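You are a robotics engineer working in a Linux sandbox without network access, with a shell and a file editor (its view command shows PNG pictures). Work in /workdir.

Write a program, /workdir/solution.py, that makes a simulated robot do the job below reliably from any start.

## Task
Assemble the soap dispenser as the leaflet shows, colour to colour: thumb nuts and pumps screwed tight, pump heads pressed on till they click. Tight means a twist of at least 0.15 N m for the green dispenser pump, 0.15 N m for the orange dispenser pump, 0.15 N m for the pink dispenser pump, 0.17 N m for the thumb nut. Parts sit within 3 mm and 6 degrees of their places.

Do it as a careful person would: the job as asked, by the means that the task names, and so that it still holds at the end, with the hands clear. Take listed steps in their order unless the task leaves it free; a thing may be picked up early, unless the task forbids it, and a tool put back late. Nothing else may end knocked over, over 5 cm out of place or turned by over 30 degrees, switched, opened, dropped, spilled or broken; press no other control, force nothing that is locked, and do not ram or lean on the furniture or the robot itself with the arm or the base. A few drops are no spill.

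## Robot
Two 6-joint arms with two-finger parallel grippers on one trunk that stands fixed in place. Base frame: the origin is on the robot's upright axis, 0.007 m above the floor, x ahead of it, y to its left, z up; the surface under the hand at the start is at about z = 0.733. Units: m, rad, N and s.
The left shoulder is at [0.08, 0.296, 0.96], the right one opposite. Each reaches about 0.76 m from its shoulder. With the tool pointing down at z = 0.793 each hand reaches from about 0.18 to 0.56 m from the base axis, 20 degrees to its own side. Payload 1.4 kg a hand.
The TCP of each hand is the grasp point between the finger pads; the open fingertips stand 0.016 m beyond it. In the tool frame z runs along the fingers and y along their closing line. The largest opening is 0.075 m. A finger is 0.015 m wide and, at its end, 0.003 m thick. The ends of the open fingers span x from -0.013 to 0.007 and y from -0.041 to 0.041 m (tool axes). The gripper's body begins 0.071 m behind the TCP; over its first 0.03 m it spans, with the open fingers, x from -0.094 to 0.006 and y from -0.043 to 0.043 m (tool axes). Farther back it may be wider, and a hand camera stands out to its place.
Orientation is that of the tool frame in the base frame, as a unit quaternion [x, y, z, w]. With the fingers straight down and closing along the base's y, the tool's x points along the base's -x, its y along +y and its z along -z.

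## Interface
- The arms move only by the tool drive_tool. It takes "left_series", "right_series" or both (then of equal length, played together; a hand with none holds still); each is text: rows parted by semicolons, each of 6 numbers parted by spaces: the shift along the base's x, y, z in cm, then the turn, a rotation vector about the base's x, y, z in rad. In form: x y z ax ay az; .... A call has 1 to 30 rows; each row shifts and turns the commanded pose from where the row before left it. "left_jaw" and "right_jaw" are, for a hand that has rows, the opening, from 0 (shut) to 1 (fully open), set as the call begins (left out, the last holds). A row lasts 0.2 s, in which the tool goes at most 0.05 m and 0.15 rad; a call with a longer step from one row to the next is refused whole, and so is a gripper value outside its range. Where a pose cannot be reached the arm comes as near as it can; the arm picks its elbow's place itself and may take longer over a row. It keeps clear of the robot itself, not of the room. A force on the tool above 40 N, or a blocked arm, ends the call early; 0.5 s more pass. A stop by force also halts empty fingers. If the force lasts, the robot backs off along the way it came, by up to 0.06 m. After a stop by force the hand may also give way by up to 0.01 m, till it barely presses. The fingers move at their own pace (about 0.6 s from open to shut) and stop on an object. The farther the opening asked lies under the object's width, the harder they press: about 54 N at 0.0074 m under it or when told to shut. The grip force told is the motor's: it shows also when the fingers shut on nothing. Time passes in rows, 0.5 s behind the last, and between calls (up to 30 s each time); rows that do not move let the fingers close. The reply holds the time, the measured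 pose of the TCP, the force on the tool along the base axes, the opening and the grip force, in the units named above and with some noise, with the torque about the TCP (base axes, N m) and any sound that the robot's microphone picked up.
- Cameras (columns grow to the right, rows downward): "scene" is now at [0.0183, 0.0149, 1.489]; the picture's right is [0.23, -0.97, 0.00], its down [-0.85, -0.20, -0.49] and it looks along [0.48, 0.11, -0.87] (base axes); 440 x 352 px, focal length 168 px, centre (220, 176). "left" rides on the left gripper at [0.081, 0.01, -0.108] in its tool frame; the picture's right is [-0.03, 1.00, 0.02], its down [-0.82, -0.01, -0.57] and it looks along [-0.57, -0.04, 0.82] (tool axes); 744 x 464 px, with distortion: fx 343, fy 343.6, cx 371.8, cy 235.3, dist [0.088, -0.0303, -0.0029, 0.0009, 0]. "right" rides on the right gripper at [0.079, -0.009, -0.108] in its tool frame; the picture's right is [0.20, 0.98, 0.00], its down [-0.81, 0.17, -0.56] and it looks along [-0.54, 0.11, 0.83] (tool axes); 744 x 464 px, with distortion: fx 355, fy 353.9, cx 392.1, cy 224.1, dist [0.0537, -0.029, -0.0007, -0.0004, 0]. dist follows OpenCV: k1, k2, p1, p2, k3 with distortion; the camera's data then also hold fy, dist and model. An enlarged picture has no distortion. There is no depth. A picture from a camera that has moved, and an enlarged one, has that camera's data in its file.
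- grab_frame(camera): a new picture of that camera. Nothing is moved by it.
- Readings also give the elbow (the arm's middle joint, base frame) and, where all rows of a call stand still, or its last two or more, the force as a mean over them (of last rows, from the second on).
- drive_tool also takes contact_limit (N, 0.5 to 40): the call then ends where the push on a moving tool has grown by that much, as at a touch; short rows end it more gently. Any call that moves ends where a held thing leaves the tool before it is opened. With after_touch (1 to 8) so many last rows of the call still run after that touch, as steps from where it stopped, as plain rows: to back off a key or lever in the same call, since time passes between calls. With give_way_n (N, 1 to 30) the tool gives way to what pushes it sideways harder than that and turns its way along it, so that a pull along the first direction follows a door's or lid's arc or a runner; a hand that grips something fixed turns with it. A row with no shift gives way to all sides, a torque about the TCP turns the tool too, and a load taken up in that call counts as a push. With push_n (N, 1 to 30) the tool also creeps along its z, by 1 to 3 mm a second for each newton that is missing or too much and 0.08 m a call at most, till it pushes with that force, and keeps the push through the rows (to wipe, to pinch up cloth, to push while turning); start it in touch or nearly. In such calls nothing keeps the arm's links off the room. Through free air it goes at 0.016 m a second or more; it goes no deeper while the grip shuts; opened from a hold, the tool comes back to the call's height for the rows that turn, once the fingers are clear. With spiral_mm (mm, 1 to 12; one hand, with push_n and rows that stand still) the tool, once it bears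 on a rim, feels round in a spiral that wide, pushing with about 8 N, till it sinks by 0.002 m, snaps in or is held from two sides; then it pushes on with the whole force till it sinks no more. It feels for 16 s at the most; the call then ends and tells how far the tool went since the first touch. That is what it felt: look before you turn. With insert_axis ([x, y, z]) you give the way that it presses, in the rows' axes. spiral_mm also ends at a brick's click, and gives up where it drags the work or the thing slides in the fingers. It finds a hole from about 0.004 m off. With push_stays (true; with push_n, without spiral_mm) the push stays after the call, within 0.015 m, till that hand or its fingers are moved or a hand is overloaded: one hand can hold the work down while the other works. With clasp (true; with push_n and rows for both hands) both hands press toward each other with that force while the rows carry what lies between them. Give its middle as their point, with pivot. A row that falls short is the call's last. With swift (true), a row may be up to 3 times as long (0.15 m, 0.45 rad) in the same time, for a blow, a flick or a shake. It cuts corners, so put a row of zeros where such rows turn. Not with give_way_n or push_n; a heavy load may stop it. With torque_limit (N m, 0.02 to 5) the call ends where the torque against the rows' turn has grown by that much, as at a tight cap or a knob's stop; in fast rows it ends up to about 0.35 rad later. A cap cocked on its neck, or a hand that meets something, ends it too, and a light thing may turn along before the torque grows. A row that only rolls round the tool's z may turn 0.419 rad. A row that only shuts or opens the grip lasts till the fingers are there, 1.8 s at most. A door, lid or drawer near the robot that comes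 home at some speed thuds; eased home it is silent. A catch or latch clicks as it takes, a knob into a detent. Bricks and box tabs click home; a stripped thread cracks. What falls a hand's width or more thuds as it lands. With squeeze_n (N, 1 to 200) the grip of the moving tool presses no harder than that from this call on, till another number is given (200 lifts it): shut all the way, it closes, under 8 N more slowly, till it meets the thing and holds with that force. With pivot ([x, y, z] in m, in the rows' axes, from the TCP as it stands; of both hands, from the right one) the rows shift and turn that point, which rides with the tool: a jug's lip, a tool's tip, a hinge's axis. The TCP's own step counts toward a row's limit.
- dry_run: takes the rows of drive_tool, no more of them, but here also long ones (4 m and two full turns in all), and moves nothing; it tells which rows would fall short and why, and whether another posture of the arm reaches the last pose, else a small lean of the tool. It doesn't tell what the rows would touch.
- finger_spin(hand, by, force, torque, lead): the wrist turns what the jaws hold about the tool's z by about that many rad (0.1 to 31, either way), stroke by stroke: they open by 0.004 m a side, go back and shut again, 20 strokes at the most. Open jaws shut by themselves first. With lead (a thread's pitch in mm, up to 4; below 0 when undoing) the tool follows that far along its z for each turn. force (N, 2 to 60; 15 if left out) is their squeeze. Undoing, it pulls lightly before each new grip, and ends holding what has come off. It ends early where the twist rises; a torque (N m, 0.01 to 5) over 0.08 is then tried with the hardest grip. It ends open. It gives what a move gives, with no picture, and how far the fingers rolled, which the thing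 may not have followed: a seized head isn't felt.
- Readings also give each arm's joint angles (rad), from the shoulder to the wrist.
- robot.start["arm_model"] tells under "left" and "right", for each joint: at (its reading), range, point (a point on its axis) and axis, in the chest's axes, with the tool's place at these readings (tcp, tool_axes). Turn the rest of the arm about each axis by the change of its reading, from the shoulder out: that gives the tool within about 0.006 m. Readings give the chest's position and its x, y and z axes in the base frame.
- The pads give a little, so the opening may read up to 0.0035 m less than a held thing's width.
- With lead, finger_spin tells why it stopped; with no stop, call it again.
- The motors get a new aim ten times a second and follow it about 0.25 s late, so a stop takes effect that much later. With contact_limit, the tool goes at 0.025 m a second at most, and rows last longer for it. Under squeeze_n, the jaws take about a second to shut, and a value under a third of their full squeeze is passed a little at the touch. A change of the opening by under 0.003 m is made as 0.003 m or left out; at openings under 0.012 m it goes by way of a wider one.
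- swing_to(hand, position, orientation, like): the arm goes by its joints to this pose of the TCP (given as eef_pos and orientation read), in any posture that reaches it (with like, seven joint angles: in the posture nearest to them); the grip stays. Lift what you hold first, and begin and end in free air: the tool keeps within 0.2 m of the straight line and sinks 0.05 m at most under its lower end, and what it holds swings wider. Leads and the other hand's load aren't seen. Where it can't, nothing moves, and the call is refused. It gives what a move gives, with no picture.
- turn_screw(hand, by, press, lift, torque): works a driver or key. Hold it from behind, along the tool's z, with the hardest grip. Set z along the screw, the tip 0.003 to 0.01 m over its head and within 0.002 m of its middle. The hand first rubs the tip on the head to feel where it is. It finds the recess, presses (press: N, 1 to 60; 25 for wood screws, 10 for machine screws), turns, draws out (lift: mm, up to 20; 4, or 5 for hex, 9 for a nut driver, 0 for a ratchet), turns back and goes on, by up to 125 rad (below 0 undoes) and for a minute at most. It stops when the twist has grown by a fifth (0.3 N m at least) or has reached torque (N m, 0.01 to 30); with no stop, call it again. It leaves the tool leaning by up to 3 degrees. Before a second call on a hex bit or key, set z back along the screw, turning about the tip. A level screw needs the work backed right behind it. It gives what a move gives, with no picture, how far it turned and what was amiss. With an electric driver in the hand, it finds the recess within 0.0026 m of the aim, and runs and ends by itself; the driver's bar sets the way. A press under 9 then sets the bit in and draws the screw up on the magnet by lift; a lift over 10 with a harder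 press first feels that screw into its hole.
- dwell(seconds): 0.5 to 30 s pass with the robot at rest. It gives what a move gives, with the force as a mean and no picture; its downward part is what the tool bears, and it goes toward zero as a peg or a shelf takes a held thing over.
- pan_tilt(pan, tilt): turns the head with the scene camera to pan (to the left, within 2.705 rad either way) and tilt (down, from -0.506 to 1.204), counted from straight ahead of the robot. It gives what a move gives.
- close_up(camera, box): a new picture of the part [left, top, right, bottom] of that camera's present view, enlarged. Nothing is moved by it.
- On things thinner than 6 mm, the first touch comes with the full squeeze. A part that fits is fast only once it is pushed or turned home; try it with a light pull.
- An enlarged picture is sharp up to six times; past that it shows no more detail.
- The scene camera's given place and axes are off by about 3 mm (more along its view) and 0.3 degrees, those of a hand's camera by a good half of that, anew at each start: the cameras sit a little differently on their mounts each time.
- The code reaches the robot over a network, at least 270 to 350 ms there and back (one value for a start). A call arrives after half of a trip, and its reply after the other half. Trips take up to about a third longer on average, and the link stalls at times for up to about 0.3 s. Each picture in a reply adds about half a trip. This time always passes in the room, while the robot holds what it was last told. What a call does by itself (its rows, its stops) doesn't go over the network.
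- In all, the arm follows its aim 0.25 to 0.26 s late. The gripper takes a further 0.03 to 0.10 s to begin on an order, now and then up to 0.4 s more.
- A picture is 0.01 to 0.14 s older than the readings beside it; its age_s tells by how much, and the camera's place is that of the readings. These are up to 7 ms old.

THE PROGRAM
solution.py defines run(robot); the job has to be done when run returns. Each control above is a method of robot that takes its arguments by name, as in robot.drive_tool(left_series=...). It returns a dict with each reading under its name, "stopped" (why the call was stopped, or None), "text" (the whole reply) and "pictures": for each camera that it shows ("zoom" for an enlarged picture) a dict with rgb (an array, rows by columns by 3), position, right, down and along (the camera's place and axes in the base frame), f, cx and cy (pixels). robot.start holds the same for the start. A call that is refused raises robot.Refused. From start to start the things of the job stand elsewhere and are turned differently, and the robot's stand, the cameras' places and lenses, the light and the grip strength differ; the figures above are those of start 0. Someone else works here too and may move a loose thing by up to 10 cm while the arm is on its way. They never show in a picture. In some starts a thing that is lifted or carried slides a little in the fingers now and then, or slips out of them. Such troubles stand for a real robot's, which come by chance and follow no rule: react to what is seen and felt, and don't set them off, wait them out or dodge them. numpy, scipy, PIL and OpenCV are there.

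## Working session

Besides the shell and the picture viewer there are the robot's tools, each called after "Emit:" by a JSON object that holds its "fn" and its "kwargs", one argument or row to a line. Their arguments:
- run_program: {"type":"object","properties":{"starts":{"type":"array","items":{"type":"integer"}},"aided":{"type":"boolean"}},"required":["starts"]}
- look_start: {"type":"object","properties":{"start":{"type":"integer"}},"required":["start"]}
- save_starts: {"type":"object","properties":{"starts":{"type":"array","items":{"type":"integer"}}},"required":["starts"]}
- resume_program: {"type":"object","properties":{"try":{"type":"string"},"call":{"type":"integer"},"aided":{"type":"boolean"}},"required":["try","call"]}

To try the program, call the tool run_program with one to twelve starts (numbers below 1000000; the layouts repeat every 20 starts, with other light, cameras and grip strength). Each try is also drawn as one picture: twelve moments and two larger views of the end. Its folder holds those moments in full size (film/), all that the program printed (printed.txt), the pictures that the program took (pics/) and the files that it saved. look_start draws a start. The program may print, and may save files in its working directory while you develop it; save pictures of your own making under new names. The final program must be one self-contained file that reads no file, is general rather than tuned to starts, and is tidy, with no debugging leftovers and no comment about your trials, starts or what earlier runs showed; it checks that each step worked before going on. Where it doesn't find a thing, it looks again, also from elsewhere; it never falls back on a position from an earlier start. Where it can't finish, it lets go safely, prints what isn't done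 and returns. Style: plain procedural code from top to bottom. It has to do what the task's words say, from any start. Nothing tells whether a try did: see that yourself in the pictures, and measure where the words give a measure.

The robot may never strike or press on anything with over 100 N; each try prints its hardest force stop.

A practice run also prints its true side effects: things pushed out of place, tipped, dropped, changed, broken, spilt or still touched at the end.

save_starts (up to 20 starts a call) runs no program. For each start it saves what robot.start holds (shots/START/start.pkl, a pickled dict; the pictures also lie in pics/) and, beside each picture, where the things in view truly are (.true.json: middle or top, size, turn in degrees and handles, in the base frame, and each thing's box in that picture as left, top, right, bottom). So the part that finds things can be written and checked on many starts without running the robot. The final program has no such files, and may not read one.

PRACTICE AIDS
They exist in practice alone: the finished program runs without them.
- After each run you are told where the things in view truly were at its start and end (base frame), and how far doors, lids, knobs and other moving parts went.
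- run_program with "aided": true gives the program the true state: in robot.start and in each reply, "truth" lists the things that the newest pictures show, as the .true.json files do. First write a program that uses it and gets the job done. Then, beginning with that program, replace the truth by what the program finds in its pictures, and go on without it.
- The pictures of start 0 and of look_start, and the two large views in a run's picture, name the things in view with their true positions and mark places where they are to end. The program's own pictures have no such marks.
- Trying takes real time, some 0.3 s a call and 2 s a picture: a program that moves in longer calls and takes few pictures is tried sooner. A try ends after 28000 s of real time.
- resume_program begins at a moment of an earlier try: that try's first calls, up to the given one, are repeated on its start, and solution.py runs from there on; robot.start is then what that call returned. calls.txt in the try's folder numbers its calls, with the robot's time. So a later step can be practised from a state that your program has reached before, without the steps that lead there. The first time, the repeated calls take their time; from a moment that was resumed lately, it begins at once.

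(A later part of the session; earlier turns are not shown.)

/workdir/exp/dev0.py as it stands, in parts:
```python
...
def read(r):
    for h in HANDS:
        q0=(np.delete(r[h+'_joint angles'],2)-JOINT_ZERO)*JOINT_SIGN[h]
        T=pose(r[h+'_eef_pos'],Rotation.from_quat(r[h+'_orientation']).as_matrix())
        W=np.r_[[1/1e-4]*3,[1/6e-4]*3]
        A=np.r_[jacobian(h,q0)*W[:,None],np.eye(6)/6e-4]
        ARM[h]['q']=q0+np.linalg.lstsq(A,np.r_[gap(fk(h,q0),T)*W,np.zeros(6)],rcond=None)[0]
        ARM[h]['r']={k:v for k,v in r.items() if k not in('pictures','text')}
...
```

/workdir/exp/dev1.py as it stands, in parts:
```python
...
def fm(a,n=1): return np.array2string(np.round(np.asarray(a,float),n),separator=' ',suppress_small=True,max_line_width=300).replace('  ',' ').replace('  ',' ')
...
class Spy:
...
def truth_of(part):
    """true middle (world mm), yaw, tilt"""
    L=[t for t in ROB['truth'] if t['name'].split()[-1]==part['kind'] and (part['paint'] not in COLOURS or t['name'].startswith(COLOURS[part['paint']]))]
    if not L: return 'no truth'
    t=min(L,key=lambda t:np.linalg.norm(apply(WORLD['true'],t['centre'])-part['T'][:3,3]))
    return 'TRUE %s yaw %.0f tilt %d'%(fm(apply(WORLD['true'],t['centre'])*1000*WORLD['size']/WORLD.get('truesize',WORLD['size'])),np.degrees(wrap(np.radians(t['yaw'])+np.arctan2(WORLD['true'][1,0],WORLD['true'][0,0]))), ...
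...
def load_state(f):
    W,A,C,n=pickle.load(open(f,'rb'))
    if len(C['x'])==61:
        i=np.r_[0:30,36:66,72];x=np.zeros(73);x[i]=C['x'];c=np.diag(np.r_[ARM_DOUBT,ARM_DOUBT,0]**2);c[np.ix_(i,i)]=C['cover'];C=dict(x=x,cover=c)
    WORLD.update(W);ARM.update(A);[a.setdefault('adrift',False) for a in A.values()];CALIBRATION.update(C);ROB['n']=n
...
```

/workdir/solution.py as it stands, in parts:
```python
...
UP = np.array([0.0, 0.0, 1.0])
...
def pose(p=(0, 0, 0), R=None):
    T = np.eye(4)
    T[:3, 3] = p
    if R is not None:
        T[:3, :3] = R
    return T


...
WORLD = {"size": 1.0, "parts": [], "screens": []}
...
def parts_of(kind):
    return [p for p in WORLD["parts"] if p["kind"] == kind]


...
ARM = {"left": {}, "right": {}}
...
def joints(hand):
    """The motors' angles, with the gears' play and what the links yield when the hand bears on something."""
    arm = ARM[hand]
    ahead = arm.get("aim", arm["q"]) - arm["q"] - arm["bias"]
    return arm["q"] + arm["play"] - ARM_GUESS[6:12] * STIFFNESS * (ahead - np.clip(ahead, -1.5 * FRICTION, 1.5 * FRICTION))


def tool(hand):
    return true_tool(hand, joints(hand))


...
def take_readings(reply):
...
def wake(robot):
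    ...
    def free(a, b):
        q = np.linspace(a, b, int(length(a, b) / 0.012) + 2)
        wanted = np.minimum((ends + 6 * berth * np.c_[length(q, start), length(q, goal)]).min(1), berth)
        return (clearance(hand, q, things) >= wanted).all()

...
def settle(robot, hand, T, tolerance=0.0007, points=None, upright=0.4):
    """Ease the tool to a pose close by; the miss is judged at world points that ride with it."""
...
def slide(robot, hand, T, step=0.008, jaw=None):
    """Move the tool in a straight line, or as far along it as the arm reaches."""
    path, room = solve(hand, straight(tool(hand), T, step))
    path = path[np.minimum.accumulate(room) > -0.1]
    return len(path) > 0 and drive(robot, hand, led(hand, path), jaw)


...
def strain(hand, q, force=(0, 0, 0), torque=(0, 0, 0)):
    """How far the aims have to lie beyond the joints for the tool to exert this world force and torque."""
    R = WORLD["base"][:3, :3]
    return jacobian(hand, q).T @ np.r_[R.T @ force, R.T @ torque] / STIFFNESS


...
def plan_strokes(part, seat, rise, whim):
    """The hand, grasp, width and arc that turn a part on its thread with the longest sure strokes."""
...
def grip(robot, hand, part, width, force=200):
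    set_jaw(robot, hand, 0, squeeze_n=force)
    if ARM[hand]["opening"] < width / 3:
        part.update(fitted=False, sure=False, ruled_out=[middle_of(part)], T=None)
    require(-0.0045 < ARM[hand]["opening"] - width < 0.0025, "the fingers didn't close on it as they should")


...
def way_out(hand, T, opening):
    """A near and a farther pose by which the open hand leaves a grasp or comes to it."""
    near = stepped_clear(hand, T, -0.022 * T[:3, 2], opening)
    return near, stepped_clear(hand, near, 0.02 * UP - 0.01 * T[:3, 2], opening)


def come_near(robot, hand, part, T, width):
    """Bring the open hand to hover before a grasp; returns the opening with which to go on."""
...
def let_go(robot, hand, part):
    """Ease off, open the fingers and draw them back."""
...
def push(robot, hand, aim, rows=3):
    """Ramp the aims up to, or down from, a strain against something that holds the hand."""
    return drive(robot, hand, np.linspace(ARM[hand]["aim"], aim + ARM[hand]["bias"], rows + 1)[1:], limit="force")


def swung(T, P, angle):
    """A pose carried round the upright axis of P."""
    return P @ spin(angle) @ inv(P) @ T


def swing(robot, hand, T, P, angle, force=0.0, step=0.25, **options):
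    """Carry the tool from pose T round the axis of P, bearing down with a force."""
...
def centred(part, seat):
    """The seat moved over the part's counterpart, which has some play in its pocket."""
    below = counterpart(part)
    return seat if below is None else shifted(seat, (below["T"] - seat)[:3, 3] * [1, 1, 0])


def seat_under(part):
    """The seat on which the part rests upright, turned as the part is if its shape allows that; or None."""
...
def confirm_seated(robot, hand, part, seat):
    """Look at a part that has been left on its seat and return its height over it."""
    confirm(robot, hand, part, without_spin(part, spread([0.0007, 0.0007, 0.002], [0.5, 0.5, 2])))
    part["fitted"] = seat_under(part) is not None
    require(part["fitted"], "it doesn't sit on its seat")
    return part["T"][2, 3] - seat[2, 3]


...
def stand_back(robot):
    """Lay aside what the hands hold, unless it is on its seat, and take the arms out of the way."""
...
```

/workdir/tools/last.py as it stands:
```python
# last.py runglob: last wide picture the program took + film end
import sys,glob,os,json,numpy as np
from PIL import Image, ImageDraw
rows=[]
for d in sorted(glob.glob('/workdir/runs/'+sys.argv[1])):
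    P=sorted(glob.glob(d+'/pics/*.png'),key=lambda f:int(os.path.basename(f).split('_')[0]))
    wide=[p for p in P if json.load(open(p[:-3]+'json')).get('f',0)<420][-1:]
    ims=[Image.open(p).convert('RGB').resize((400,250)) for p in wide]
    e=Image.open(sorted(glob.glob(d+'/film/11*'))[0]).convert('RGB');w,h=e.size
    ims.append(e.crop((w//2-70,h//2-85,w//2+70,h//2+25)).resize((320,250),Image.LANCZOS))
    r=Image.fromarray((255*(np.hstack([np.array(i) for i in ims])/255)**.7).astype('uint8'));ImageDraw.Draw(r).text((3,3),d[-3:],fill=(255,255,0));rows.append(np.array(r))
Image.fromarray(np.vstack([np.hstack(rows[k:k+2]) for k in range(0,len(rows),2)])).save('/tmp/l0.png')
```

Emit:
{"fn": "run_program", "kwargs": {
  "starts": [4820,31207,77311,250012,918436,56044,123466,640830]
}}

```text
start 4820: the program ran to its end; ended at 1476 s after 897 calls; force stops 0; side effects: none; picture: runs/027_start4820/film.png
truly, at the start (base frame, m): green dispenser bottle middle [0.414, 0.239, 0.797], turned -46.0 degrees; orange dispenser bottle middle [0.27, 0.321, 0.797], turned 109.0 degrees; pink dispenser bottle middle [0.209, 0.133, 0.797], turned 55.0 degrees; lock bar middle [0.383, 0.05, 0.763], turned 139.0 degrees; green dispenser pump middle [0.578, -0.067, 0.797], turned 50.0 degrees; green pump head middle [0.52, 0.16, 0.757], turned 173.0 degrees; orange dispenser pump middle [0.632, -0.006, 0.797], turned -49.0 degrees; orange pump head middle [0.217, 0.064, 0.757], turned -154.0 degrees; pink dispenser pump middle [0.524, -0.128, 0.797], turned 37.0 degrees; pink pump head middle [0.362, -0.085, 0.757], turned -27.0 degrees; thumb nut middle [0.236, 0.203, 0.755], turned -117.0 degrees; thumb nut middle [0.426, -0.108, 0.755],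 turned -128.0 degrees; dispenser holder middle [0.447, 0.123, 0.798], turned -41.0 degrees; dispenser board middle [0.41, 0.081, 0.767], turned -41.0 degrees; dispenser leaflet middle [0.565, 0.351, 0.866], turned -44.0 degrees; yellow t-shirt middle [0.229, 0.533, 0.761], its own corners (two of the hem, then the upper outer ends) [[0.174, 0.497, 0.735], [0.258, 0.461, 0.735], [0.299, 0.466, 0.734], [0.138, 0.554, 0.734]], the middle of its top edge [0.311, 0.594, 0.735], 20% lying open
truly, at the end (base frame, m): green dispenser bottle middle [0.396, 0.168, 0.801], turned -44.0 degrees; orange dispenser bottle middle [0.445, 0.123, 0.801], turned 138.0 degrees; pink dispenser bottle middle [0.497, 0.079, 0.801], turned 137.0 degrees; lock bar middle [0.445, 0.124, 0.836], turned 138.0 degrees; green dispenser pump middle [0.396, 0.168, 0.835], turned -142.0 degrees; green pump head middle [0.39, 0.161, 0.874], turned -41.0 degrees; orange dispenser pump middle [0.445, 0.123, 0.835], turned -103.0 degrees; orange pump head middle [0.44, 0.116, 0.874], turned -41.0 degrees; pink dispenser pump middle [0.497, 0.079, 0.835], turned 173.0 degrees; pink pump head middle [0.491, 0.072, 0.874], turned -41.0 degrees; thumb nut middle [0.355, 0.204, 0.848], turned -49.0 degrees; thumb nut middle [0.538, 0.042, 0.848], turned 163.0 degrees; yellow t-shirt middle [0.229, 0.533, 0.761], its own corners (two of the hem, then the upper outer ends) [[0.174, 0.497, 0.735], [0.258, 0.461, 0.735], [0.299, 0.466, 0.734], [0.138, 0.554, 0.734]], the middle of its top edge [0.311, 0.594, 0.735], 20% lying open
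truly, parts that move: lock of locker twenty-six turns from 0 (shut) to 90 (open) degrees: 70.8 at the start, 70.8 to 70.8 on the way, 70.8 at the end
The dispenser is assembled.

start 31207: the program ran to its end; ended at 1936 s after 1096 calls; force stops 0; side effects: none; picture: runs/027_start31207/film.png
truly, at the start (base frame, m): green dispenser bottle middle [0.519, 0.16, 0.797], turned 104.0 degrees; orange dispenser bottle middle [0.35, 0.206, 0.797], turned 102.0 degrees; pink dispenser bottle middle [0.275, 0.184, 0.797], turned -17.0 degrees; lock bar middle [0.471, -0.016, 0.763], turned 138.0 degrees; green dispenser pump middle [0.709, -0.091, 0.797], turned 171.0 degrees; green pump head middle [0.332, -0.028, 0.757], turned 11.0 degrees; orange dispenser pump middle [0.595, -0.208, 0.797], turned -121.0 degrees; orange pump head middle [0.354, 0.255, 0.757], turned 97.0 degrees; pink dispenser pump middle [0.652, -0.15, 0.797], turned -97.0 degrees; pink pump head middle [0.604, 0.086, 0.757], turned -145.0 degrees; thumb nut middle [0.433, -0.106, 0.755], turned 86.0 degrees; thumb nut middle [0.481, -0.159, 0.755], turned 71.0 degrees; dispenser holder middle [0.531, 0.047, 0.799], turned -44.0 degrees; dispenser board middle [0.491, 0.007, 0.767], turned -44.0 degrees; yellow t-shirt middle [0.334, 0.468, 0.761], its own corners (two of the hem, then the upper outer ends) [[0.278, 0.435, 0.735], [0.36, 0.395, 0.735], [0.401, 0.398, 0.734], [0.245, 0.494, 0.734]], the middle of its top edge [0.419, 0.524, 0.735], 20% lying open; dispenser leaflet middle [0.655, 0.311, 0.866], turned -35.0 degrees
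truly, at the end (base frame, m): green dispenser bottle middle [0.482, 0.095, 0.802], turned 133.0 degrees; orange dispenser bottle middle [0.53, 0.047, 0.802], turned 134.0 degrees; pink dispenser bottle middle [0.577, 0.0, 0.802], turned -45.0 degrees; lock bar middle [0.529, 0.048, 0.836], turned 136.0 degrees; green dispenser pump middle [0.482, 0.095, 0.836], turned -141.0 degrees; green pump head middle [0.476, 0.089, 0.874], turned -45.0 degrees; orange dispenser pump middle [0.53, 0.047, 0.836], turned 29.0 degrees; orange pump head middle [0.524, 0.041, 0.875], turned -44.0 degrees; pink dispenser pump middle [0.577, 0.0, 0.836], turned -97.0 degrees; pink pump head middle [0.571, -0.006, 0.874], turned -44.0 degrees; thumb nut middle [0.443, 0.134, 0.848], turned -110.0 degrees; thumb nut middle [0.617, -0.039, 0.848], turned -124.0 degrees; yellow t-shirt middle [0.334, 0.468, 0.761], its own corners (two of the hem, then the upper outer ends) [[0.278, 0.435, 0.735], [0.36, 0.395, 0.735], [0.401, 0.398, 0.734], [0.245, 0.494, 0.734]], the middle of its top edge [0.419, 0.524, 0.735], 20% lying open
truly, parts that move: lock of locker twenty-six turns from 0 (shut) to 90 (open) degrees: 59.4 at the start, 59.4 to 59.4 on the way, 59.4 at the end
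Trouble with the pink head: it isn't where it was expected
The dispenser is assembled.

start 77311: the program ran to its end; ended at 1613 s after 997 calls; force stops 0; side effects: none; picture: runs/027_start77311/film.png
truly, at the start (base frame, m): green dispenser bottle middle [0.397, -0.064, 0.809], turned -10.0 degrees; orange dispenser bottle middle [0.229, 0.061, 0.809], turned 46.0 degrees; pink dispenser bottle middle [0.428, 0.275, 0.809], turned -34.0 degrees; lock bar middle [0.486, -0.007, 0.775], turned 137.0 degrees; green dispenser pump middle [0.619, -0.194, 0.809], turned 135.0 degrees; green pump head middle [0.355, -0.018, 0.769], turned -48.0 degrees; orange dispenser pump middle [0.724, -0.07, 0.809], turned -25.0 degrees; orange pump head middle [0.368, 0.181, 0.769], turned 4.0 degrees; pink dispenser pump middle [0.671, -0.132, 0.809], turned -25.0 degrees; pink pump head middle [0.328, 0.262, 0.769], turned -112.0 degrees; thumb nut middle [0.545, 0.125, 0.767], turned 153.0 degrees; thumb nut middle [0.568, -0.205, 0.767], turned -31.0 degrees; dispenser board middle [0.5, 0.013, 0.779], turned -40.0 degrees; dispenser holder middle [0.537, 0.056, 0.81], turned -40.0 degrees; yellow t-shirt middle [0.312, 0.462, 0.773], its own corners (two of the hem, then the upper outer ends) [[0.257, 0.426, 0.747], [0.342, 0.391, 0.747], [0.383, 0.397, 0.746], [0.221, 0.482, 0.746]], the middle of its top edge [0.392, 0.525, 0.747], 20% lying open; dispenser leaflet middle [0.678, 0.285, 0.878], turned -41.0 degrees
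truly, at the end (base frame, m): green dispenser bottle middle [0.485, 0.1, 0.814], turned -43.0 degrees; orange dispenser bottle middle [0.536, 0.056, 0.814], turned 137.0 degrees; pink dispenser bottle middle [0.588, 0.012, 0.814], turned -43.0 degrees; lock bar middle [0.536, 0.056, 0.848], turned 140.0 degrees; green dispenser pump middle [0.485, 0.1, 0.848], turned -7.0 degrees; green pump head middle [0.48, 0.093, 0.886], turned -40.0 degrees; orange dispenser pump middle [0.536, 0.056, 0.848], turned -107.0 degrees; orange pump head middle [0.531, 0.05, 0.887], turned -40.0 degrees; pink dispenser pump middle [0.588, 0.012, 0.848], turned 115.0 degrees; pink pump head middle [0.582, 0.005, 0.886], turned -40.0 degrees; thumb nut middle [0.444, 0.136, 0.86], turned -156.0 degrees; thumb nut middle [0.629, -0.024, 0.86], turned 3.0 degrees; yellow t-shirt middle [0.312, 0.462, 0.773], its own corners (two of the hem, then the upper outer ends) [[0.257, 0.426, 0.747], [0.342, 0.391, 0.747], [0.383, 0.397, 0.746], [0.221, 0.482, 0.746]], the middle of its top edge [0.392, 0.525, 0.747], 20% lying open
truly, parts that move: lock of locker twenty-six turns from 0 (shut) to 90 (open) degrees: 5.6 at the start, 5.6 to 5.6 on the way, 5.6 at the end
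The dispenser is assembled.

start 250012: the program ran to its end; ended at 1509 s after 906 calls; force stops 0; side effects: none; picture: runs/027_start250012/film.png
truly, at the start (base frame, m): green dispenser bottle middle [0.348, 0.407, 0.81], turned -72.0 degrees; orange dispenser bottle middle [0.278, 0.335, 0.81], turned 54.0 degrees; pink dispenser bottle middle [0.22, 0.269, 0.81], turned -120.0 degrees; lock bar middle [0.445, 0.093, 0.776], turned 138.0 degrees; green dispenser pump middle [0.58, -0.071, 0.81], turned -39.0 degrees; green pump head middle [0.288, 0.099, 0.77], turned 58.0 degrees; orange dispenser pump middle [0.683, 0.056, 0.81], turned -46.0 degrees; orange pump head middle [0.388, 0.031, 0.77], turned -77.0 degrees; pink dispenser pump middle [0.631, -0.008, 0.81], turned 2.0 degrees; pink pump head middle [0.215, 0.167, 0.77], turned 86.0 degrees; thumb nut middle [0.46, -0.052, 0.767], turned 138.0 degrees; thumb nut middle [0.504, -0.05, 0.767], turned 153.0 degrees; dispenser holder middle [0.493, 0.178, 0.811], turned -39.0 degrees; dispenser board middle [0.457, 0.134, 0.78], turned -39.0 degrees; yellow t-shirt middle [0.26, 0.579, 0.774], its own corners (two of the hem, then the upper outer ends) [[0.207, 0.542, 0.748], [0.292, 0.509, 0.748], [0.332, 0.515, 0.747], [0.169, 0.597, 0.747]], the middle of its top edge [0.34, 0.643, 0.748], 20% lying open; dispenser leaflet middle [0.692, 0.286, 0.879], turned -39.0 degrees
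truly, at the end (base frame, m): green dispenser bottle middle [0.441, 0.221, 0.814], turned 139.0 degrees; orange dispenser bottle middle [0.493, 0.178, 0.814], turned -40.0 degrees; pink dispenser bottle middle [0.544, 0.135, 0.814], turned 139.0 degrees; lock bar middle [0.491, 0.178, 0.849], turned 140.0 degrees; green dispenser pump middle [0.441, 0.221, 0.848], turned -173.0 degrees; green pump head middle [0.435, 0.214, 0.887], turned -38.0 degrees; orange dispenser pump middle [0.493, 0.178, 0.848], turned -73.0 degrees; orange pump head middle [0.488, 0.171, 0.887], turned -39.0 degrees; pink dispenser pump middle [0.544, 0.135, 0.848], turned -39.0 degrees; pink pump head middle [0.539, 0.128, 0.888], turned -39.0 degrees; thumb nut middle [0.587, 0.1, 0.861], turned -70.0 degrees; thumb nut middle [0.398, 0.256, 0.861], turned 69.0 degrees; yellow t-shirt middle [0.26, 0.579, 0.774], its own corners (two of the hem, then the upper outer ends) [[0.207, 0.542, 0.748], [0.292, 0.509, 0.748], [0.332, 0.515, 0.747], [0.169, 0.597, 0.747]], the middle of its top edge [0.34, 0.643, 0.748], 20% lying open
truly, parts that move: lock of locker twenty-six turns from 0 (shut) to 90 (open) degrees: 66.3 at the start, 66.3 to 66.3 on the way, 66.3 at the end; red welcome box right lid wing turns from 90 (shut) to 0 (open) degrees: 0 at the start, 0 to 0 on the way, 0 at the end; red welcome box right back ear turns from 90 (shut) to 0 (open) degrees: 0 at the start, 0 to 0 on the way, 0 at the end
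The dispenser is assembled.

start 918436: the program ran to its end; ended at 1867 s after 1122 calls; force stops 0; side effects: none; picture: runs/027_start918436/film.png
truly, at the start (base frame, m): green dispenser bottle middle [0.312, 0.282, 0.807], turned 84.0 degrees; orange dispenser bottle middle [0.434, 0.359, 0.807], turned 86.0 degrees; pink dispenser bottle middle [0.632, 0.121, 0.807], turned 159.0 degrees; lock bar middle [0.475, 0.049, 0.775], turned -43.0 degrees; green dispenser pump middle [0.566, -0.132, 0.807], turned -50.0 degrees; green pump head middle [0.294, 0.07, 0.757], turned 161.0 degrees; orange pump head middle [0.27, 0.207, 0.77], turned 145.0 degrees; pink pump head middle [0.47, 0.297, 0.77], turned 149.0 degrees; thumb nut middle [0.432, -0.049, 0.767], turned 4.0 degrees; thumb nut middle [0.598, -0.053, 0.767], turned 154.0 degrees; dispenser holder middle [0.529, 0.112, 0.808], turned -50.0 degrees; dispenser board middle [0.489, 0.078, 0.779], turned -50.0 degrees; yellow t-shirt middle [0.377, 0.552, 0.775], its own corners (two of the hem, then the upper outer ends) [[0.317, 0.525, 0.749], [0.396, 0.477, 0.749], [0.436, 0.476, 0.748], [0.291, 0.587, 0.748]], the middle of its top edge [0.467, 0.6, 0.749], 20% lying open
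truly, at the end (base frame, m): green dispenser bottle middle [0.488, 0.161, 0.811], turned 128.0 degrees; orange dispenser bottle middle [0.529, 0.112, 0.811], turned 128.0 degrees; pink dispenser bottle middle [0.57, 0.064, 0.811], turned 128.0 degrees; lock bar middle [0.529, 0.113, 0.844], turned -50.0 degrees; green dispenser pump middle [0.488, 0.161, 0.843], turned -3.0 degrees; green pump head middle [0.482, 0.156, 0.88], turned -50.0 degrees; orange dispenser pump middle [0.529, 0.112, 0.843], turned 62.0 degrees; orange pump head middle [0.523, 0.107, 0.88], turned -50.0 degrees; pink dispenser pump middle [0.57, 0.064, 0.843], turned 170.0 degrees; pink pump head middle [0.563, 0.059, 0.88], turned -50.0 degrees; thumb nut middle [0.603, 0.024, 0.855], turned -27.0 degrees; thumb nut middle [0.456, 0.201, 0.855], turned -85.0 degrees; yellow t-shirt middle [0.377, 0.552, 0.775], its own corners (two of the hem, then the upper outer ends) [[0.317, 0.525, 0.749], [0.396, 0.477, 0.749], [0.436, 0.476, 0.748], [0.291, 0.587, 0.748]], the middle of its top edge [0.467, 0.6, 0.749], 20% lying open; lock of locker twenty-six middle [0.161, 0.694, 0.788], turned to 20.6 degrees (shut 0.0, open 90.0)
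truly, parts that move: lock of locker twenty-six turns from 0 (shut) to 90 (open) degrees: 20.6 at the start, 20.6 to 20.6 on the way, 20.6 at the end
The dispenser is assembled.

start 56044: the program ran to its end; ended at 2018 s after 1151 calls; force stops 0; side effects: none; picture: runs/027_start56044/film.png
truly, at the start (base frame, m): green dispenser bottle middle [0.304, 0.094, 0.809], turned -36.0 degrees; orange dispenser bottle middle [0.512, 0.27, 0.766], turned -42.0 degrees; pink dispenser bottle middle [0.328, -0.02, 0.809], turned 151.0 degrees; lock bar middle [0.504, -0.055, 0.776], turned 136.0 degrees; green dispenser pump middle [0.631, -0.231, 0.808], turned -102.0 degrees; green pump head middle [0.413, -0.093, 0.77], turned -125.0 degrees; orange dispenser pump middle [0.685, -0.175, 0.808], turned 67.0 degrees; orange pump head middle [0.373, 0.077, 0.77], turned -64.0 degrees; pink dispenser pump middle [0.739, -0.119, 0.808], turned -65.0 degrees; pink pump head middle [0.355, 0.141, 0.77], turned 154.0 degrees; thumb nut middle [0.379, -0.05, 0.768], turned 82.0 degrees; thumb nut middle [0.549, -0.228, 0.768], turned -125.0 degrees; dispenser board middle [0.531, -0.027, 0.78], turned -44.0 degrees; yellow t-shirt middle [0.371, 0.433, 0.775], its own corners (two of the hem, then the upper outer ends) [[0.315, 0.401, 0.749], [0.397, 0.361, 0.749], [0.438, 0.363, 0.749], [0.282, 0.459, 0.749]], the middle of its top edge [0.456, 0.49, 0.749], 20% lying open; dispenser holder middle [0.568, 0.012, 0.81], turned -44.0 degrees
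truly, at the end (base frame, m): green dispenser bottle middle [0.521, 0.056, 0.813], turned 134.0 degrees; orange dispenser bottle middle [0.567, 0.012, 0.813], turned -46.0 degrees; pink dispenser bottle middle [0.613, -0.033, 0.813], turned 134.0 degrees; lock bar middle [0.568, 0.011, 0.846], turned 136.0 degrees; green dispenser pump middle [0.521, 0.056, 0.845], turned 80.0 degrees; green pump head middle [0.515, 0.051, 0.882], turned -46.0 degrees; orange dispenser pump middle [0.567, 0.012, 0.845], turned -171.0 degrees; orange pump head middle [0.562, 0.006, 0.882], turned -44.0 degrees; pink dispenser pump middle [0.613, -0.033, 0.845], turned 102.0 degrees; pink pump head middle [0.608, -0.039, 0.882], turned -44.0 degrees; thumb nut middle [0.484, 0.093, 0.857], turned 161.0 degrees; thumb nut middle [0.651, -0.069, 0.857], turned -68.0 degrees; yellow t-shirt middle [0.371, 0.433, 0.775], its own corners (two of the hem, then the upper outer ends) [[0.315, 0.401, 0.749], [0.397, 0.361, 0.749], [0.438, 0.363, 0.749], [0.282, 0.459, 0.749]], the middle of its top edge [0.456, 0.49, 0.749], 20% lying open; key of locker twenty-six middle [0.13, 0.54, 0.789], turned -44.0 degrees; lock of locker twenty-six middle [0.142, 0.552, 0.789], turned to 8.9 degrees (shut 0.0, open 90.0)
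truly, parts that move: lock of locker twenty-six turns from 0 (shut) to 90 (open) degrees: 8.9 at the start, 8.9 to 8.9 on the way, 8.9 at the end
Trouble with the nut: stopped in row 5 (left hand): the held thing left the tool; the commanded pose is now the measured one
Trouble with the pink head: it can't be made out in the hand
Trouble with the green head: it isn't where it was expected
The dispenser is assembled.

start 123466: the program ran to its end; ended at 1667 s after 1014 calls; force stops 0; side effects: none; picture: runs/027_start123466/film.png
truly, at the start (base frame, m): green dispenser bottle middle [0.206, 0.145, 0.804], turned -3.0 degrees; orange dispenser bottle middle [0.52, 0.186, 0.804], turned -103.0 degrees; pink dispenser bottle middle [0.61, 0.075, 0.804], turned 145.0 degrees; lock bar middle [0.429, 0.025, 0.769], turned 138.0 degrees; green dispenser pump middle [0.601, -0.117, 0.803], turned 21.0 degrees; green pump head middle [0.569, 0.143, 0.764], turned 86.0 degrees; orange dispenser pump middle [0.54, -0.172, 0.803], turned 85.0 degrees; orange pump head middle [0.282, 0.105, 0.764], turned 62.0 degrees; pink dispenser pump middle [0.662, -0.063, 0.803], turned -23.0 degrees; pink pump head middle [0.422, 0.268, 0.764], turned -170.0 degrees; thumb nut middle [0.335, -0.07, 0.751], turned 135.0 degrees; thumb nut middle [0.538, -0.102, 0.761], turned -125.0 degrees; dispenser holder middle [0.493, 0.088, 0.805], turned -48.0 degrees; dispenser board middle [0.452, 0.05, 0.774], turned -48.0 degrees; yellow t-shirt middle [0.327, 0.521, 0.767], its own corners (two of the hem, then the upper outer ends) [[0.268, 0.492, 0.741], [0.347, 0.446, 0.741], [0.388, 0.446, 0.741], [0.239, 0.553, 0.741]], the middle of its top edge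 [0.415, 0.572, 0.741], 20% lying open; dispenser leaflet middle [0.702, 0.24, 0.872], turned -48.0 degrees
truly, at the end (base frame, m): green dispenser bottle middle [0.449, 0.138, 0.808], turned -50.0 degrees; orange dispenser bottle middle [0.494, 0.087, 0.808], turned -50.0 degrees; pink dispenser bottle middle [0.538, 0.037, 0.808], turned 129.0 degrees; lock bar middle [0.493, 0.088, 0.843], turned 131.0 degrees; green dispenser pump middle [0.449, 0.138, 0.842], turned -74.0 degrees; green pump head middle [0.443, 0.132, 0.881], turned -48.0 degrees; orange dispenser pump middle [0.494, 0.087, 0.842], turned -9.0 degrees; orange pump head middle [0.488, 0.081, 0.881], turned -48.0 degrees; pink dispenser pump middle [0.538, 0.037, 0.842], turned -75.0 degrees; pink pump head middle [0.532, 0.031, 0.881], turned -48.0 degrees; thumb nut middle [0.575, -0.005, 0.855], turned -88.0 degrees; thumb nut middle [0.413, 0.179, 0.855], turned 51.0 degrees; yellow t-shirt middle [0.327, 0.521, 0.767], its own corners (two of the hem, then the upper outer ends) [[0.268, 0.492, 0.741], [0.347, 0.446, 0.741], [0.388, 0.446, 0.741], [0.239, 0.553, 0.741]], the middle of its top edge [0.415, 0.572, 0.741], 20% lying open
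truly, parts that move: lock of locker twenty-six turns from 0 (shut) to 90 (open) degrees: 54.7 at the start, 54.7 to 54.7 on the way, 54.7 at the end
Trouble with the pink bottle: the hand doesn't get round it
The dispenser is assembled.

start 640830: the program ran to its end; ended at 1897 s after 1105 calls; force stops 0; side effects: none; picture: runs/027_start640830/film.png
truly, at the start (base frame, m): green dispenser bottle middle [0.218, 0.043, 0.804], turned -146.0 degrees; orange dispenser bottle middle [0.283, 0.213, 0.804], turned -114.0 degrees; pink dispenser bottle middle [0.352, 0.22, 0.804], turned 34.0 degrees; lock bar middle [0.396, -0.046, 0.772], turned 131.0 degrees; green dispenser pump middle [0.621, -0.128, 0.804], turned -160.0 degrees; green pump head middle [0.533, 0.039, 0.766], turned -22.0 degrees; orange dispenser pump middle [0.564, -0.179, 0.804], turned -57.0 degrees; orange pump head middle [0.191, 0.119, 0.766], turned -117.0 degrees; pink dispenser pump middle [0.506, -0.229, 0.804], turned 145.0 degrees; pink pump head middle [0.477, 0.104, 0.766], turned 152.0 degrees; thumb nut middle [0.384, -0.209, 0.757], turned -179.0 degrees; thumb nut middle [0.589, -0.083, 0.764], turned 71.0 degrees; dispenser holder middle [0.465, 0.014, 0.805], turned -49.0 degrees; dispenser board middle [0.425, -0.02, 0.776], turned -49.0 degrees; dispenser leaflet middle [0.608, 0.198, 0.877], turned -51.0 degrees; yellow t-shirt middle [0.305, 0.451, 0.772], its own corners (two of the hem, then the upper outer ends) [[0.245, 0.423, 0.746], [0.324, 0.376, 0.746], [0.365, 0.376, 0.745], [0.217, 0.484, 0.745]], the middle of its top edge [0.393, 0.501, 0.746], 20% lying open
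truly, at the end (base frame, m): green dispenser bottle middle [0.422, 0.062, 0.808], turned 129.0 degrees; orange dispenser bottle middle [0.464, 0.014, 0.808], turned -51.0 degrees; pink dispenser bottle middle [0.505, -0.033, 0.808], turned -50.0 degrees; lock bar middle [0.464, 0.014, 0.84], turned 131.0 degrees; green dispenser pump middle [0.422, 0.062, 0.84], turned -77.0 degrees; green pump head middle [0.416, 0.056, 0.876], turned -49.0 degrees; orange dispenser pump middle [0.464, 0.014, 0.84], turned 37.0 degrees; orange pump head middle [0.457, 0.009, 0.876], turned -49.0 degrees; pink dispenser pump middle [0.505, -0.033, 0.84], turned -122.0 degrees; pink pump head middle [0.499, -0.039, 0.876], turned -49.0 degrees; thumb nut middle [0.539, -0.072, 0.852], turned 146.0 degrees; thumb nut middle [0.389, 0.101, 0.852], turned 137.0 degrees; yellow t-shirt middle [0.305, 0.451, 0.772], its own corners (two of the hem, then the upper outer ends) [[0.245, 0.423, 0.746], [0.324, 0.376, 0.746], [0.365, 0.376, 0.745], [0.217, 0.484, 0.745]], the middle of its top edge [0.393, 0.501, 0.746], 20% lying open
truly, parts that move: lock of locker twenty-six turns from 0 (shut) to 90 (open) degrees: 53.5 at the start, 53.5 to 53.5 on the way, 53.5 at the end
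Trouble with the nut: it isn't where it was expected
The dispenser is assembled.
```

```bash
cd /workdir; python3 tools/last.py '027*'; grep STATE runs/024_start500/trace.txt runs/024_start513/trace.txt | grep pump; grep -n "^STIFFNESS\|^FRICTION" src/*.py; grep -n -A14 "^def wake" src/d_arm.py;  grep -n -A22 "^def take_readings" src/d_arm.py; grep -l load_state exp/*.py
```

```text
runs/024_start500/trace.txt:550 943/1847 STATE fit_orange_pump2
runs/024_start500/trace.txt:648 1096/2149 STATE fit_green_pump1
runs/024_start500/trace.txt:752 1257/2502 STATE fit_pink_pump0
runs/024_start513/trace.txt:621 1070/2351 STATE fit_pink_pump2
runs/024_start513/trace.txt:724 1227/2659 STATE fit_green_pump1
runs/024_start513/trace.txt:843 1407/2989 STATE fit_orange_pump0
src/d_arm.py:14:FRICTION = np.array([0.007, 0.013, 0.011, 0.011, 0.009, 0.006])
src/d_arm.py:15:STIFFNESS = np.array([80.0, 80, 80, 10, 10, 10])
108:def wake(robot):
109-    CALIBRATION.update(x=np.r_[ARM_GUESS, ARM_GUESS, 0.0], cover=np.diag(np.r_[ARM_DOUBT, ARM_DOUBT, 0.015] ** 2))
110-    for arm in ARM.values():
111-        arm.clear()
112-        arm.update(play=np.zeros(6), travel=np.zeros(6), held=None, watched=None, bias=np.zeros(6), trips=0, adrift=False)
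113-    take_readings(robot.start)
114-    for hand, arm in ARM.items():
115-        arm.update(aim=arm["q"], jaw=FULL_OPENING, frame=robot.start["pictures"][hand]["rgb"].shape[1::-1],
116-                   lens=view_of(robot.start["pictures"][hand]))
117-        arm["mount"] = inv(fk(hand, arm["q"])) @ arm["lens"]["T"]
118-
119-
120-def hide_hand(view, hand):
121-    """Mark what a hand's fingers and palm may hide in a view."""
122-    T, half = tool(hand), 500 * ARM[hand]["opening"] - 0.3
87:def take_readings(reply):
88-    for hand, arm in ARM.items():
89-        q = (np.delete(reply[hand + "_joint angles"], 2) - JOINT_ZERO) * JOINT_SIGN[hand]
90-        T = pose(reply[hand + "_eef_pos"], Rotation.from_quat(reply[hand + "_orientation"]).as_matrix())
91-        weights = np.array([6, 6, 6, 1, 1, 1])
92-        A = np.r_[jacobian(hand, q) * weights[:, None], np.eye(6)]
93-        q = q + np.linalg.lstsq(A, np.r_[gap(fk(hand, q), T) * weights, np.zeros(6)], rcond=None)[0]
94-        moved = q - arm.get("q", q)
95-        arm.update(q=q, moved=moved, play=np.clip(arm["play"] - moved, -PLAY, PLAY), travel=arm["travel"] + np.abs(moved),
96-                   opening=reply[hand + "_opening"], wrench=np.r_[reply[hand + "_ft_force"], reply[hand + "_moment"]])
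97-        carry(hand)
98-        if arm["held"] is not None and arm["held"]["kind"] == "head" and ("snap" in reply["text"] or "click" in reply["text"]):
99-            arm["held"]["clicked"] = True
100-
101-
102-def carry(hand):
103-    part = ARM[hand]["held"]
104-    if part is not None:
105-        part["T"] = tool(hand) @ part["in_hand"]
106-
107-
108-def wake(robot):
109-    CALIBRATION.update(x=np.r_[ARM_GUESS, ARM_GUESS, 0.0], cover=np.diag(np.r_[ARM_DOUBT, ARM_DOUBT, 0.015] ** 2))
exp/dev1.py
exp/e6.py
```

View /tmp/l0.png

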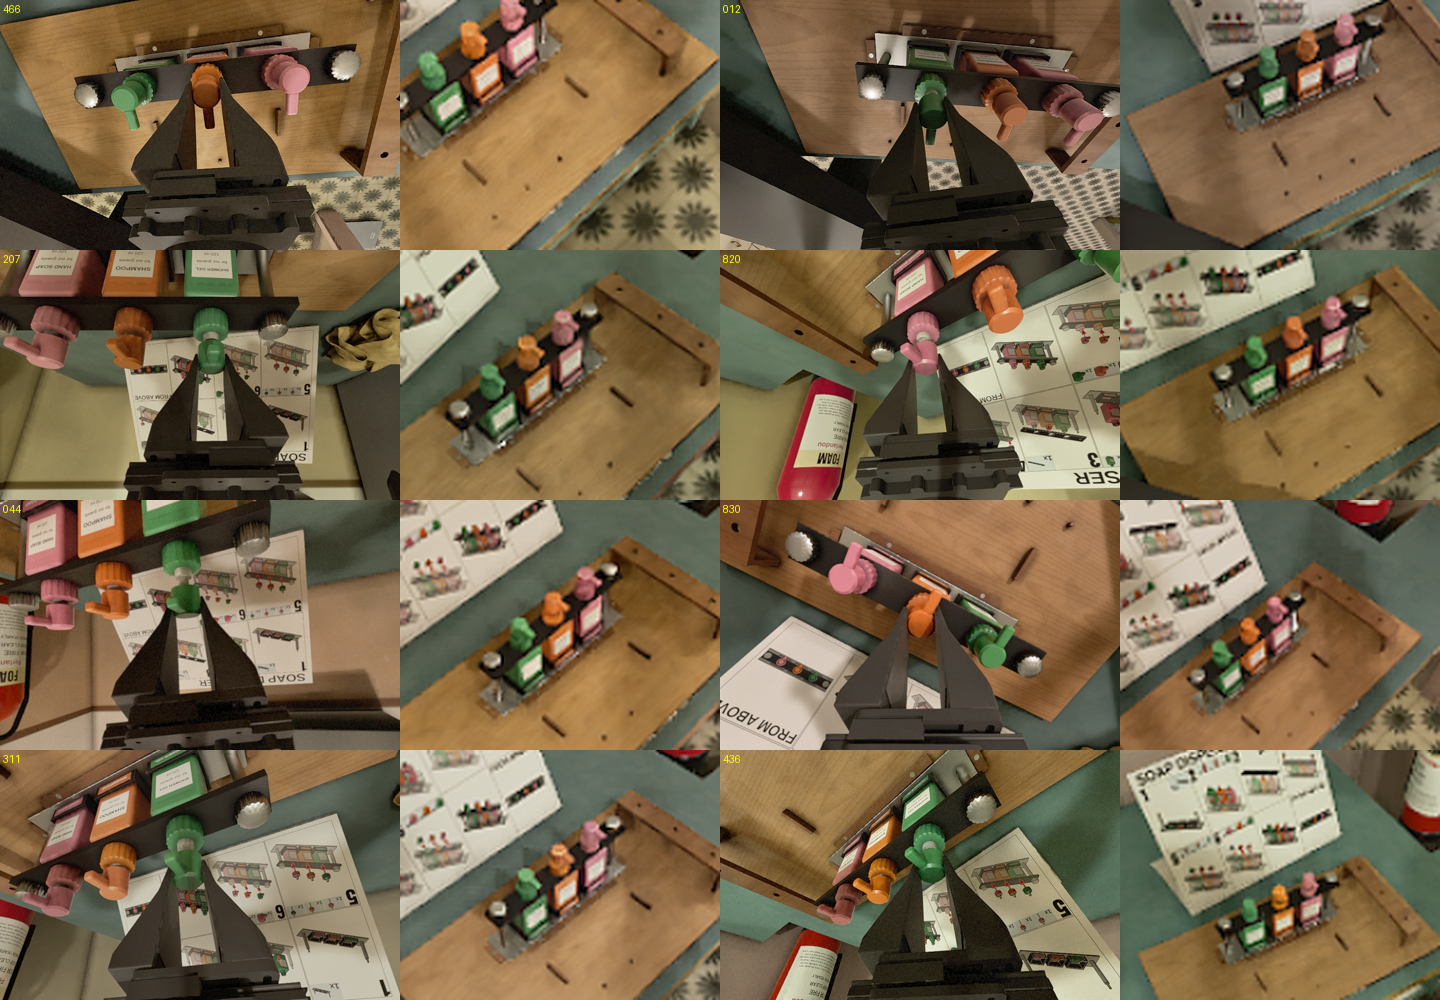

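```bash
cd /workdir; cmp solution.py solution_026.py && echo same; cat > exp/e9.py <<'E'

def run(robot):
    robot=Spy(robot); wake(robot)
    load_state('/workdir/runs/024_start500/state_fit_pink_pump0.pkl'); take_readings(robot.start)
    for part in parts_of('pump')+parts_of('nut'):
        seat=centred(part,seat_under(part))
        hand,G,width,arc=plan_strokes(part,seat,0.012,0)
        opening=come_near(robot,hand,part,pose(part['T'][:3,3])@G,width)
        confirm_seated(robot,hand,part,seat)
        T=pose(seat[:3,3])@G
        slide(robot,hand,way_out(hand,T,opening)[0],jaw=opening); slide(robot,hand,T,0.005)
        settle(robot,hand,T,0.0012,upright=1); grip(robot,hand,part,width)
        q=joints(hand);S=tool(hand);out=[]
        for m in (0,.15,.3,.45,.6,.8,1.0,1.2):
            push(robot,hand,q+strain(hand,q,torque=-m*UP),2)
            take_readings(robot.dwell(seconds=1.0))
            A=ARM[hand];R=WORLD['base'][:3,:3];F=R@A['wrench'][:3];M=R@A['wrench'][3:]+np.cross(tool(hand)[:3,3]-seat[:3,3],F)
            robot.grab_frame(camera=hand)
            out.append('%.2f:%s'%(-M[2],truth_of(part).split('yaw ')[-1].split()[0]))
        print(part['name'],'lean %.0f'%np.degrees(np.arccos(-G[2,2])),'twist:true yaw',' '.join(out))
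        push(robot,hand,joints(hand),4); let_go(robot,hand,part)
    stand_back(robot)
E
cat src/*.py exp/dev1.py exp/e9.py > solution.py; grep -n "load_state" exp/e6.py | cut -c1-160; sed -n '751,753p' runs/024_start500/calls.txt
```

```text
same
3:    robot=Spy(robot);load_state('/workdir/runs/011_start11/state_nut2.pkl');take_readings(robot.start)
751 1257.6 s close_up
752 1258.3 s close_up
753 1261.7 s drive_tool
```

Emit:
{"fn": "resume_program", "kwargs": {
  "try": "024_start500",
  "call": 752,
  "aided": true
}}

```text
start 500: the program crashed; ended at 1259 s after 0 calls; force stops 0; side effects: none; picture: runs/028_start500/film.png
truly, at the start (base frame, m): green dispenser bottle middle [0.414, 0.238, 0.797], turned -46.0 degrees; orange dispenser bottle middle [0.271, 0.32, 0.797], turned 109.0 degrees; pink dispenser bottle middle [0.209, 0.133, 0.797], turned 55.0 degrees; lock bar middle [0.383, 0.05, 0.763], turned 139.0 degrees; green dispenser pump middle [0.578, -0.067, 0.797], turned 50.0 degrees; green pump head middle [0.52, 0.16, 0.757], turned 173.0 degrees; orange dispenser pump middle [0.632, -0.006, 0.797], turned -49.0 degrees; orange pump head middle [0.217, 0.063, 0.757], turned -154.0 degrees; pink dispenser pump middle [0.524, -0.129, 0.797], turned 37.0 degrees; pink pump head middle [0.362, -0.085, 0.757], turned -27.0 degrees; thumb nut middle [0.236, 0.203, 0.755], turned -117.0 degrees; thumb nut middle [0.426, -0.109, 0.755], turned -128.0 degrees; dispenser holder middle [0.447, 0.123, 0.798], turned -41.0 degrees; dispenser board middle [0.41, 0.081, 0.767], turned -41.0 degrees; dispenser leaflet middle [0.565, 0.351, 0.866], turned -44.0 degrees; yellow t-shirt middle [0.229, 0.533, 0.761], its own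 corners (two of the hem, then the upper outer ends) [[0.174, 0.497, 0.735], [0.259, 0.461, 0.735], [0.299, 0.466, 0.734], [0.139, 0.554, 0.734]], the middle of its top edge [0.311, 0.594, 0.735], 20% lying open
truly, at the end (base frame, m): green dispenser bottle middle [0.396, 0.168, 0.801], turned -44.0 degrees; orange dispenser bottle middle [0.446, 0.123, 0.801], turned 138.0 degrees; pink dispenser bottle middle [0.497, 0.078, 0.801], turned 136.0 degrees; lock bar middle [0.446, 0.122, 0.836], turned 139.0 degrees; green dispenser pump middle [0.396, 0.168, 0.836], turned -38.0 degrees; green pump head middle [0.52, 0.16, 0.757], turned 173.0 degrees; orange dispenser pump middle [0.446, 0.123, 0.836], turned -159.0 degrees; orange pump head middle [0.217, 0.063, 0.757], turned -154.0 degrees; pink dispenser pump middle [0.497, 0.078, 0.836], turned -126.0 degrees; pink pump head middle [0.362, -0.085, 0.757], turned -27.0 degrees; thumb nut middle [0.355, 0.204, 0.848], turned -47.0 degrees; thumb nut middle [0.538, 0.042, 0.848], turned 31.0 degrees; dispenser holder middle [0.446, 0.123, 0.798], turned -42.0 degrees; dispenser board middle [0.41, 0.081, 0.767], turned -41.0 degrees; dispenser leaflet middle [0.565, 0.351, 0.866], turned -44.0 degrees
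truly, parts that move: lock of locker twenty-six turns from 0 (shut) to 90 (open) degrees: 70.8 at the start, 70.8 to 70.8 on the way, 70.8 at the end
Traceback (most recent call last):
  File "solution.py", line 2546, in run
    robot=Spy(robot); wake(robot)
                      ~~~~^^^^^^^
  File "solution.py", line 662, in wake
    arm.update(aim=arm["q"], jaw=FULL_OPENING, frame=robot.start["pictures"][hand]["rgb"].shape[1::-1],
                                                     ~~~~~~~~~~~~~~~~~~~~~~~^^^^^^
KeyError: 'left'
```

```bash
cd /workdir; sed -i 's/robot=Spy(robot); wake(robot)/robot=Spy(robot)/' exp/e9.py; cat src/*.py exp/dev1.py exp/e9.py > solution.py
```

```text
(no output)
```

Emit:
{"fn": "resume_program", "kwargs": {
  "try": "024_start500",
  "call": 752,
  "aided": true
}}

```text
start 500: the program ran to its end; ended at 1517 s after 191 calls; force stops 0; side effects: none; picture: runs/029_start500/film.png
truly, at the start (base frame, m): green dispenser bottle middle [0.414, 0.238, 0.797], turned -46.0 degrees; orange dispenser bottle middle [0.271, 0.32, 0.797], turned 109.0 degrees; pink dispenser bottle middle [0.209, 0.133, 0.797], turned 55.0 degrees; lock bar middle [0.383, 0.05, 0.763], turned 139.0 degrees; green dispenser pump middle [0.578, -0.067, 0.797], turned 50.0 degrees; green pump head middle [0.52, 0.16, 0.757], turned 173.0 degrees; orange dispenser pump middle [0.632, -0.006, 0.797], turned -49.0 degrees; orange pump head middle [0.217, 0.063, 0.757], turned -154.0 degrees; pink dispenser pump middle [0.524, -0.129, 0.797], turned 37.0 degrees; pink pump head middle [0.362, -0.085, 0.757], turned -27.0 degrees; thumb nut middle [0.236, 0.203, 0.755], turned -117.0 degrees; thumb nut middle [0.426, -0.109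, 0.755], turned -128.0 degrees; dispenser holder middle [0.447, 0.123, 0.798], turned -41.0 degrees; dispenser board middle [0.41, 0.081, 0.767], turned -41.0 degrees; dispenser leaflet middle [0.565, 0.351, 0.866], turned -44.0 degrees; yellow t-shirt middle [0.229, 0.533, 0.761], its own corners (two of the hem, then the upper outer ends) [[0.174, 0.497, 0.735], [0.259, 0.461, 0.735], [0.299, 0.466, 0.734], [0.139, 0.554, 0.734]], the middle of its top edge [0.311, 0.594, 0.735], 20% lying open
truly, at the end (base frame, m): green dispenser bottle middle [0.397, 0.168, 0.801], turned -44.0 degrees; orange dispenser bottle middle [0.447, 0.123, 0.801], turned 138.0 degrees; pink dispenser bottle middle [0.497, 0.078, 0.801], turned 136.0 degrees; lock bar middle [0.447, 0.122, 0.836], turned 138.0 degrees; green dispenser pump middle [0.397, 0.168, 0.836], turned -39.0 degrees; green pump head middle [0.52, 0.16, 0.757], turned 173.0 degrees; orange dispenser pump middle [0.447, 0.123, 0.836], turned -160.0 degrees; orange pump head middle [0.217, 0.063, 0.757], turned -154.0 degrees; pink dispenser pump middle [0.497, 0.078, 0.836], turned -126.0 degrees; pink pump head middle [0.362, -0.085, 0.757], turned -27.0 degrees; thumb nut middle [0.355, 0.204, 0.848], turned -47.0 degrees; thumb nut middle [0.538, 0.041, 0.848], turned 30.0 degrees; yellow t-shirt middle [0.229, 0.533, 0.761], its own corners (two of the hem, then the upper outer ends) [[0.174, 0.497, 0.735], [0.259, 0.461, 0.735], [0.299, 0.466, 0.734], [0.139, 0.554, 0.734]], the middle of its top edge [0.311, 0.594, 0.735], 20% lying open
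truly, parts that move: lock of locker twenty-six turns from 0 (shut) to 90 (open) degrees: 70.8 at the start, 70.8 to 70.8 on the way, 70.8 at the end
green pump lean 0 twist:true yaw 0.06:3 -0.03:3 -0.10:3 -0.22:3 -0.34:2 -0.36:2 -0.37:2 -0.39:2
orange pump lean 10 twist:true yaw 0.01:-118 -0.06:-118 -0.10:-118 -0.21:-118 -0.34:-118 -0.40:-119 -0.47:-119 -0.45:-119
pink pump lean 40 twist:true yaw 0.05:-85 -0.01:-85 -0.01:-85 -0.07:-85 -0.11:-85 -0.20:-85 -0.26:-85 -0.26:-85
nut lean 0 twist:true yaw 0.03:-6 -0.06:-6 -0.09:-6 -0.09:-6 -0.09:-6 -0.15:-6 -0.20:-6 -0.25:-6
nut lean 40 twist:true yaw 0.02:72 -0.05:72 -0.04:72 -0.13:72 -0.08:72 -0.30:72 -0.24:71 -0.30:71
```

```bash
cd /workdir; python3 - <<'E'
s=open('exp/e9.py').read()
s=s.replace("parts_of('pump')+parts_of('nut')","parts_of('nut')+parts_of('pump')[2:]").replace("(0,.15,.3,.45,.6,.8,1.0,1.2)","(0,.6,1.0,1.3,1.6,1.9,2.2,2.5)")
s=s.replace("        settle(robot,hand,T,0.0012,upright=1); grip(","""        settle(robot,hand,T,0.0012,upright=1);free=[]
        for k in range(4):
            swing(robot,hand,swung(T,seat,-0.06*k),seat,-0.06,step=0.04);take_readings(robot.dwell(seconds=1.0))
            A=ARM[hand];R=WORLD['base'][:3,:3];free.append(-(R@A['wrench'][3:]+np.cross(tool(hand)[:3,3]-seat[:3,3],R@A['wrench'][:3]))[2])
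        print('open fingers',fm(free,2));swing(robot,hand,swung(T,seat,-0.24),seat,0.24)
        settle(robot,hand,T,0.0012,upright=1); grip(""")
open('exp/e9.py','w').write(s)
E
cat src/*.py exp/dev1.py exp/e9.py > solution.py
```

```text
(no output)
```

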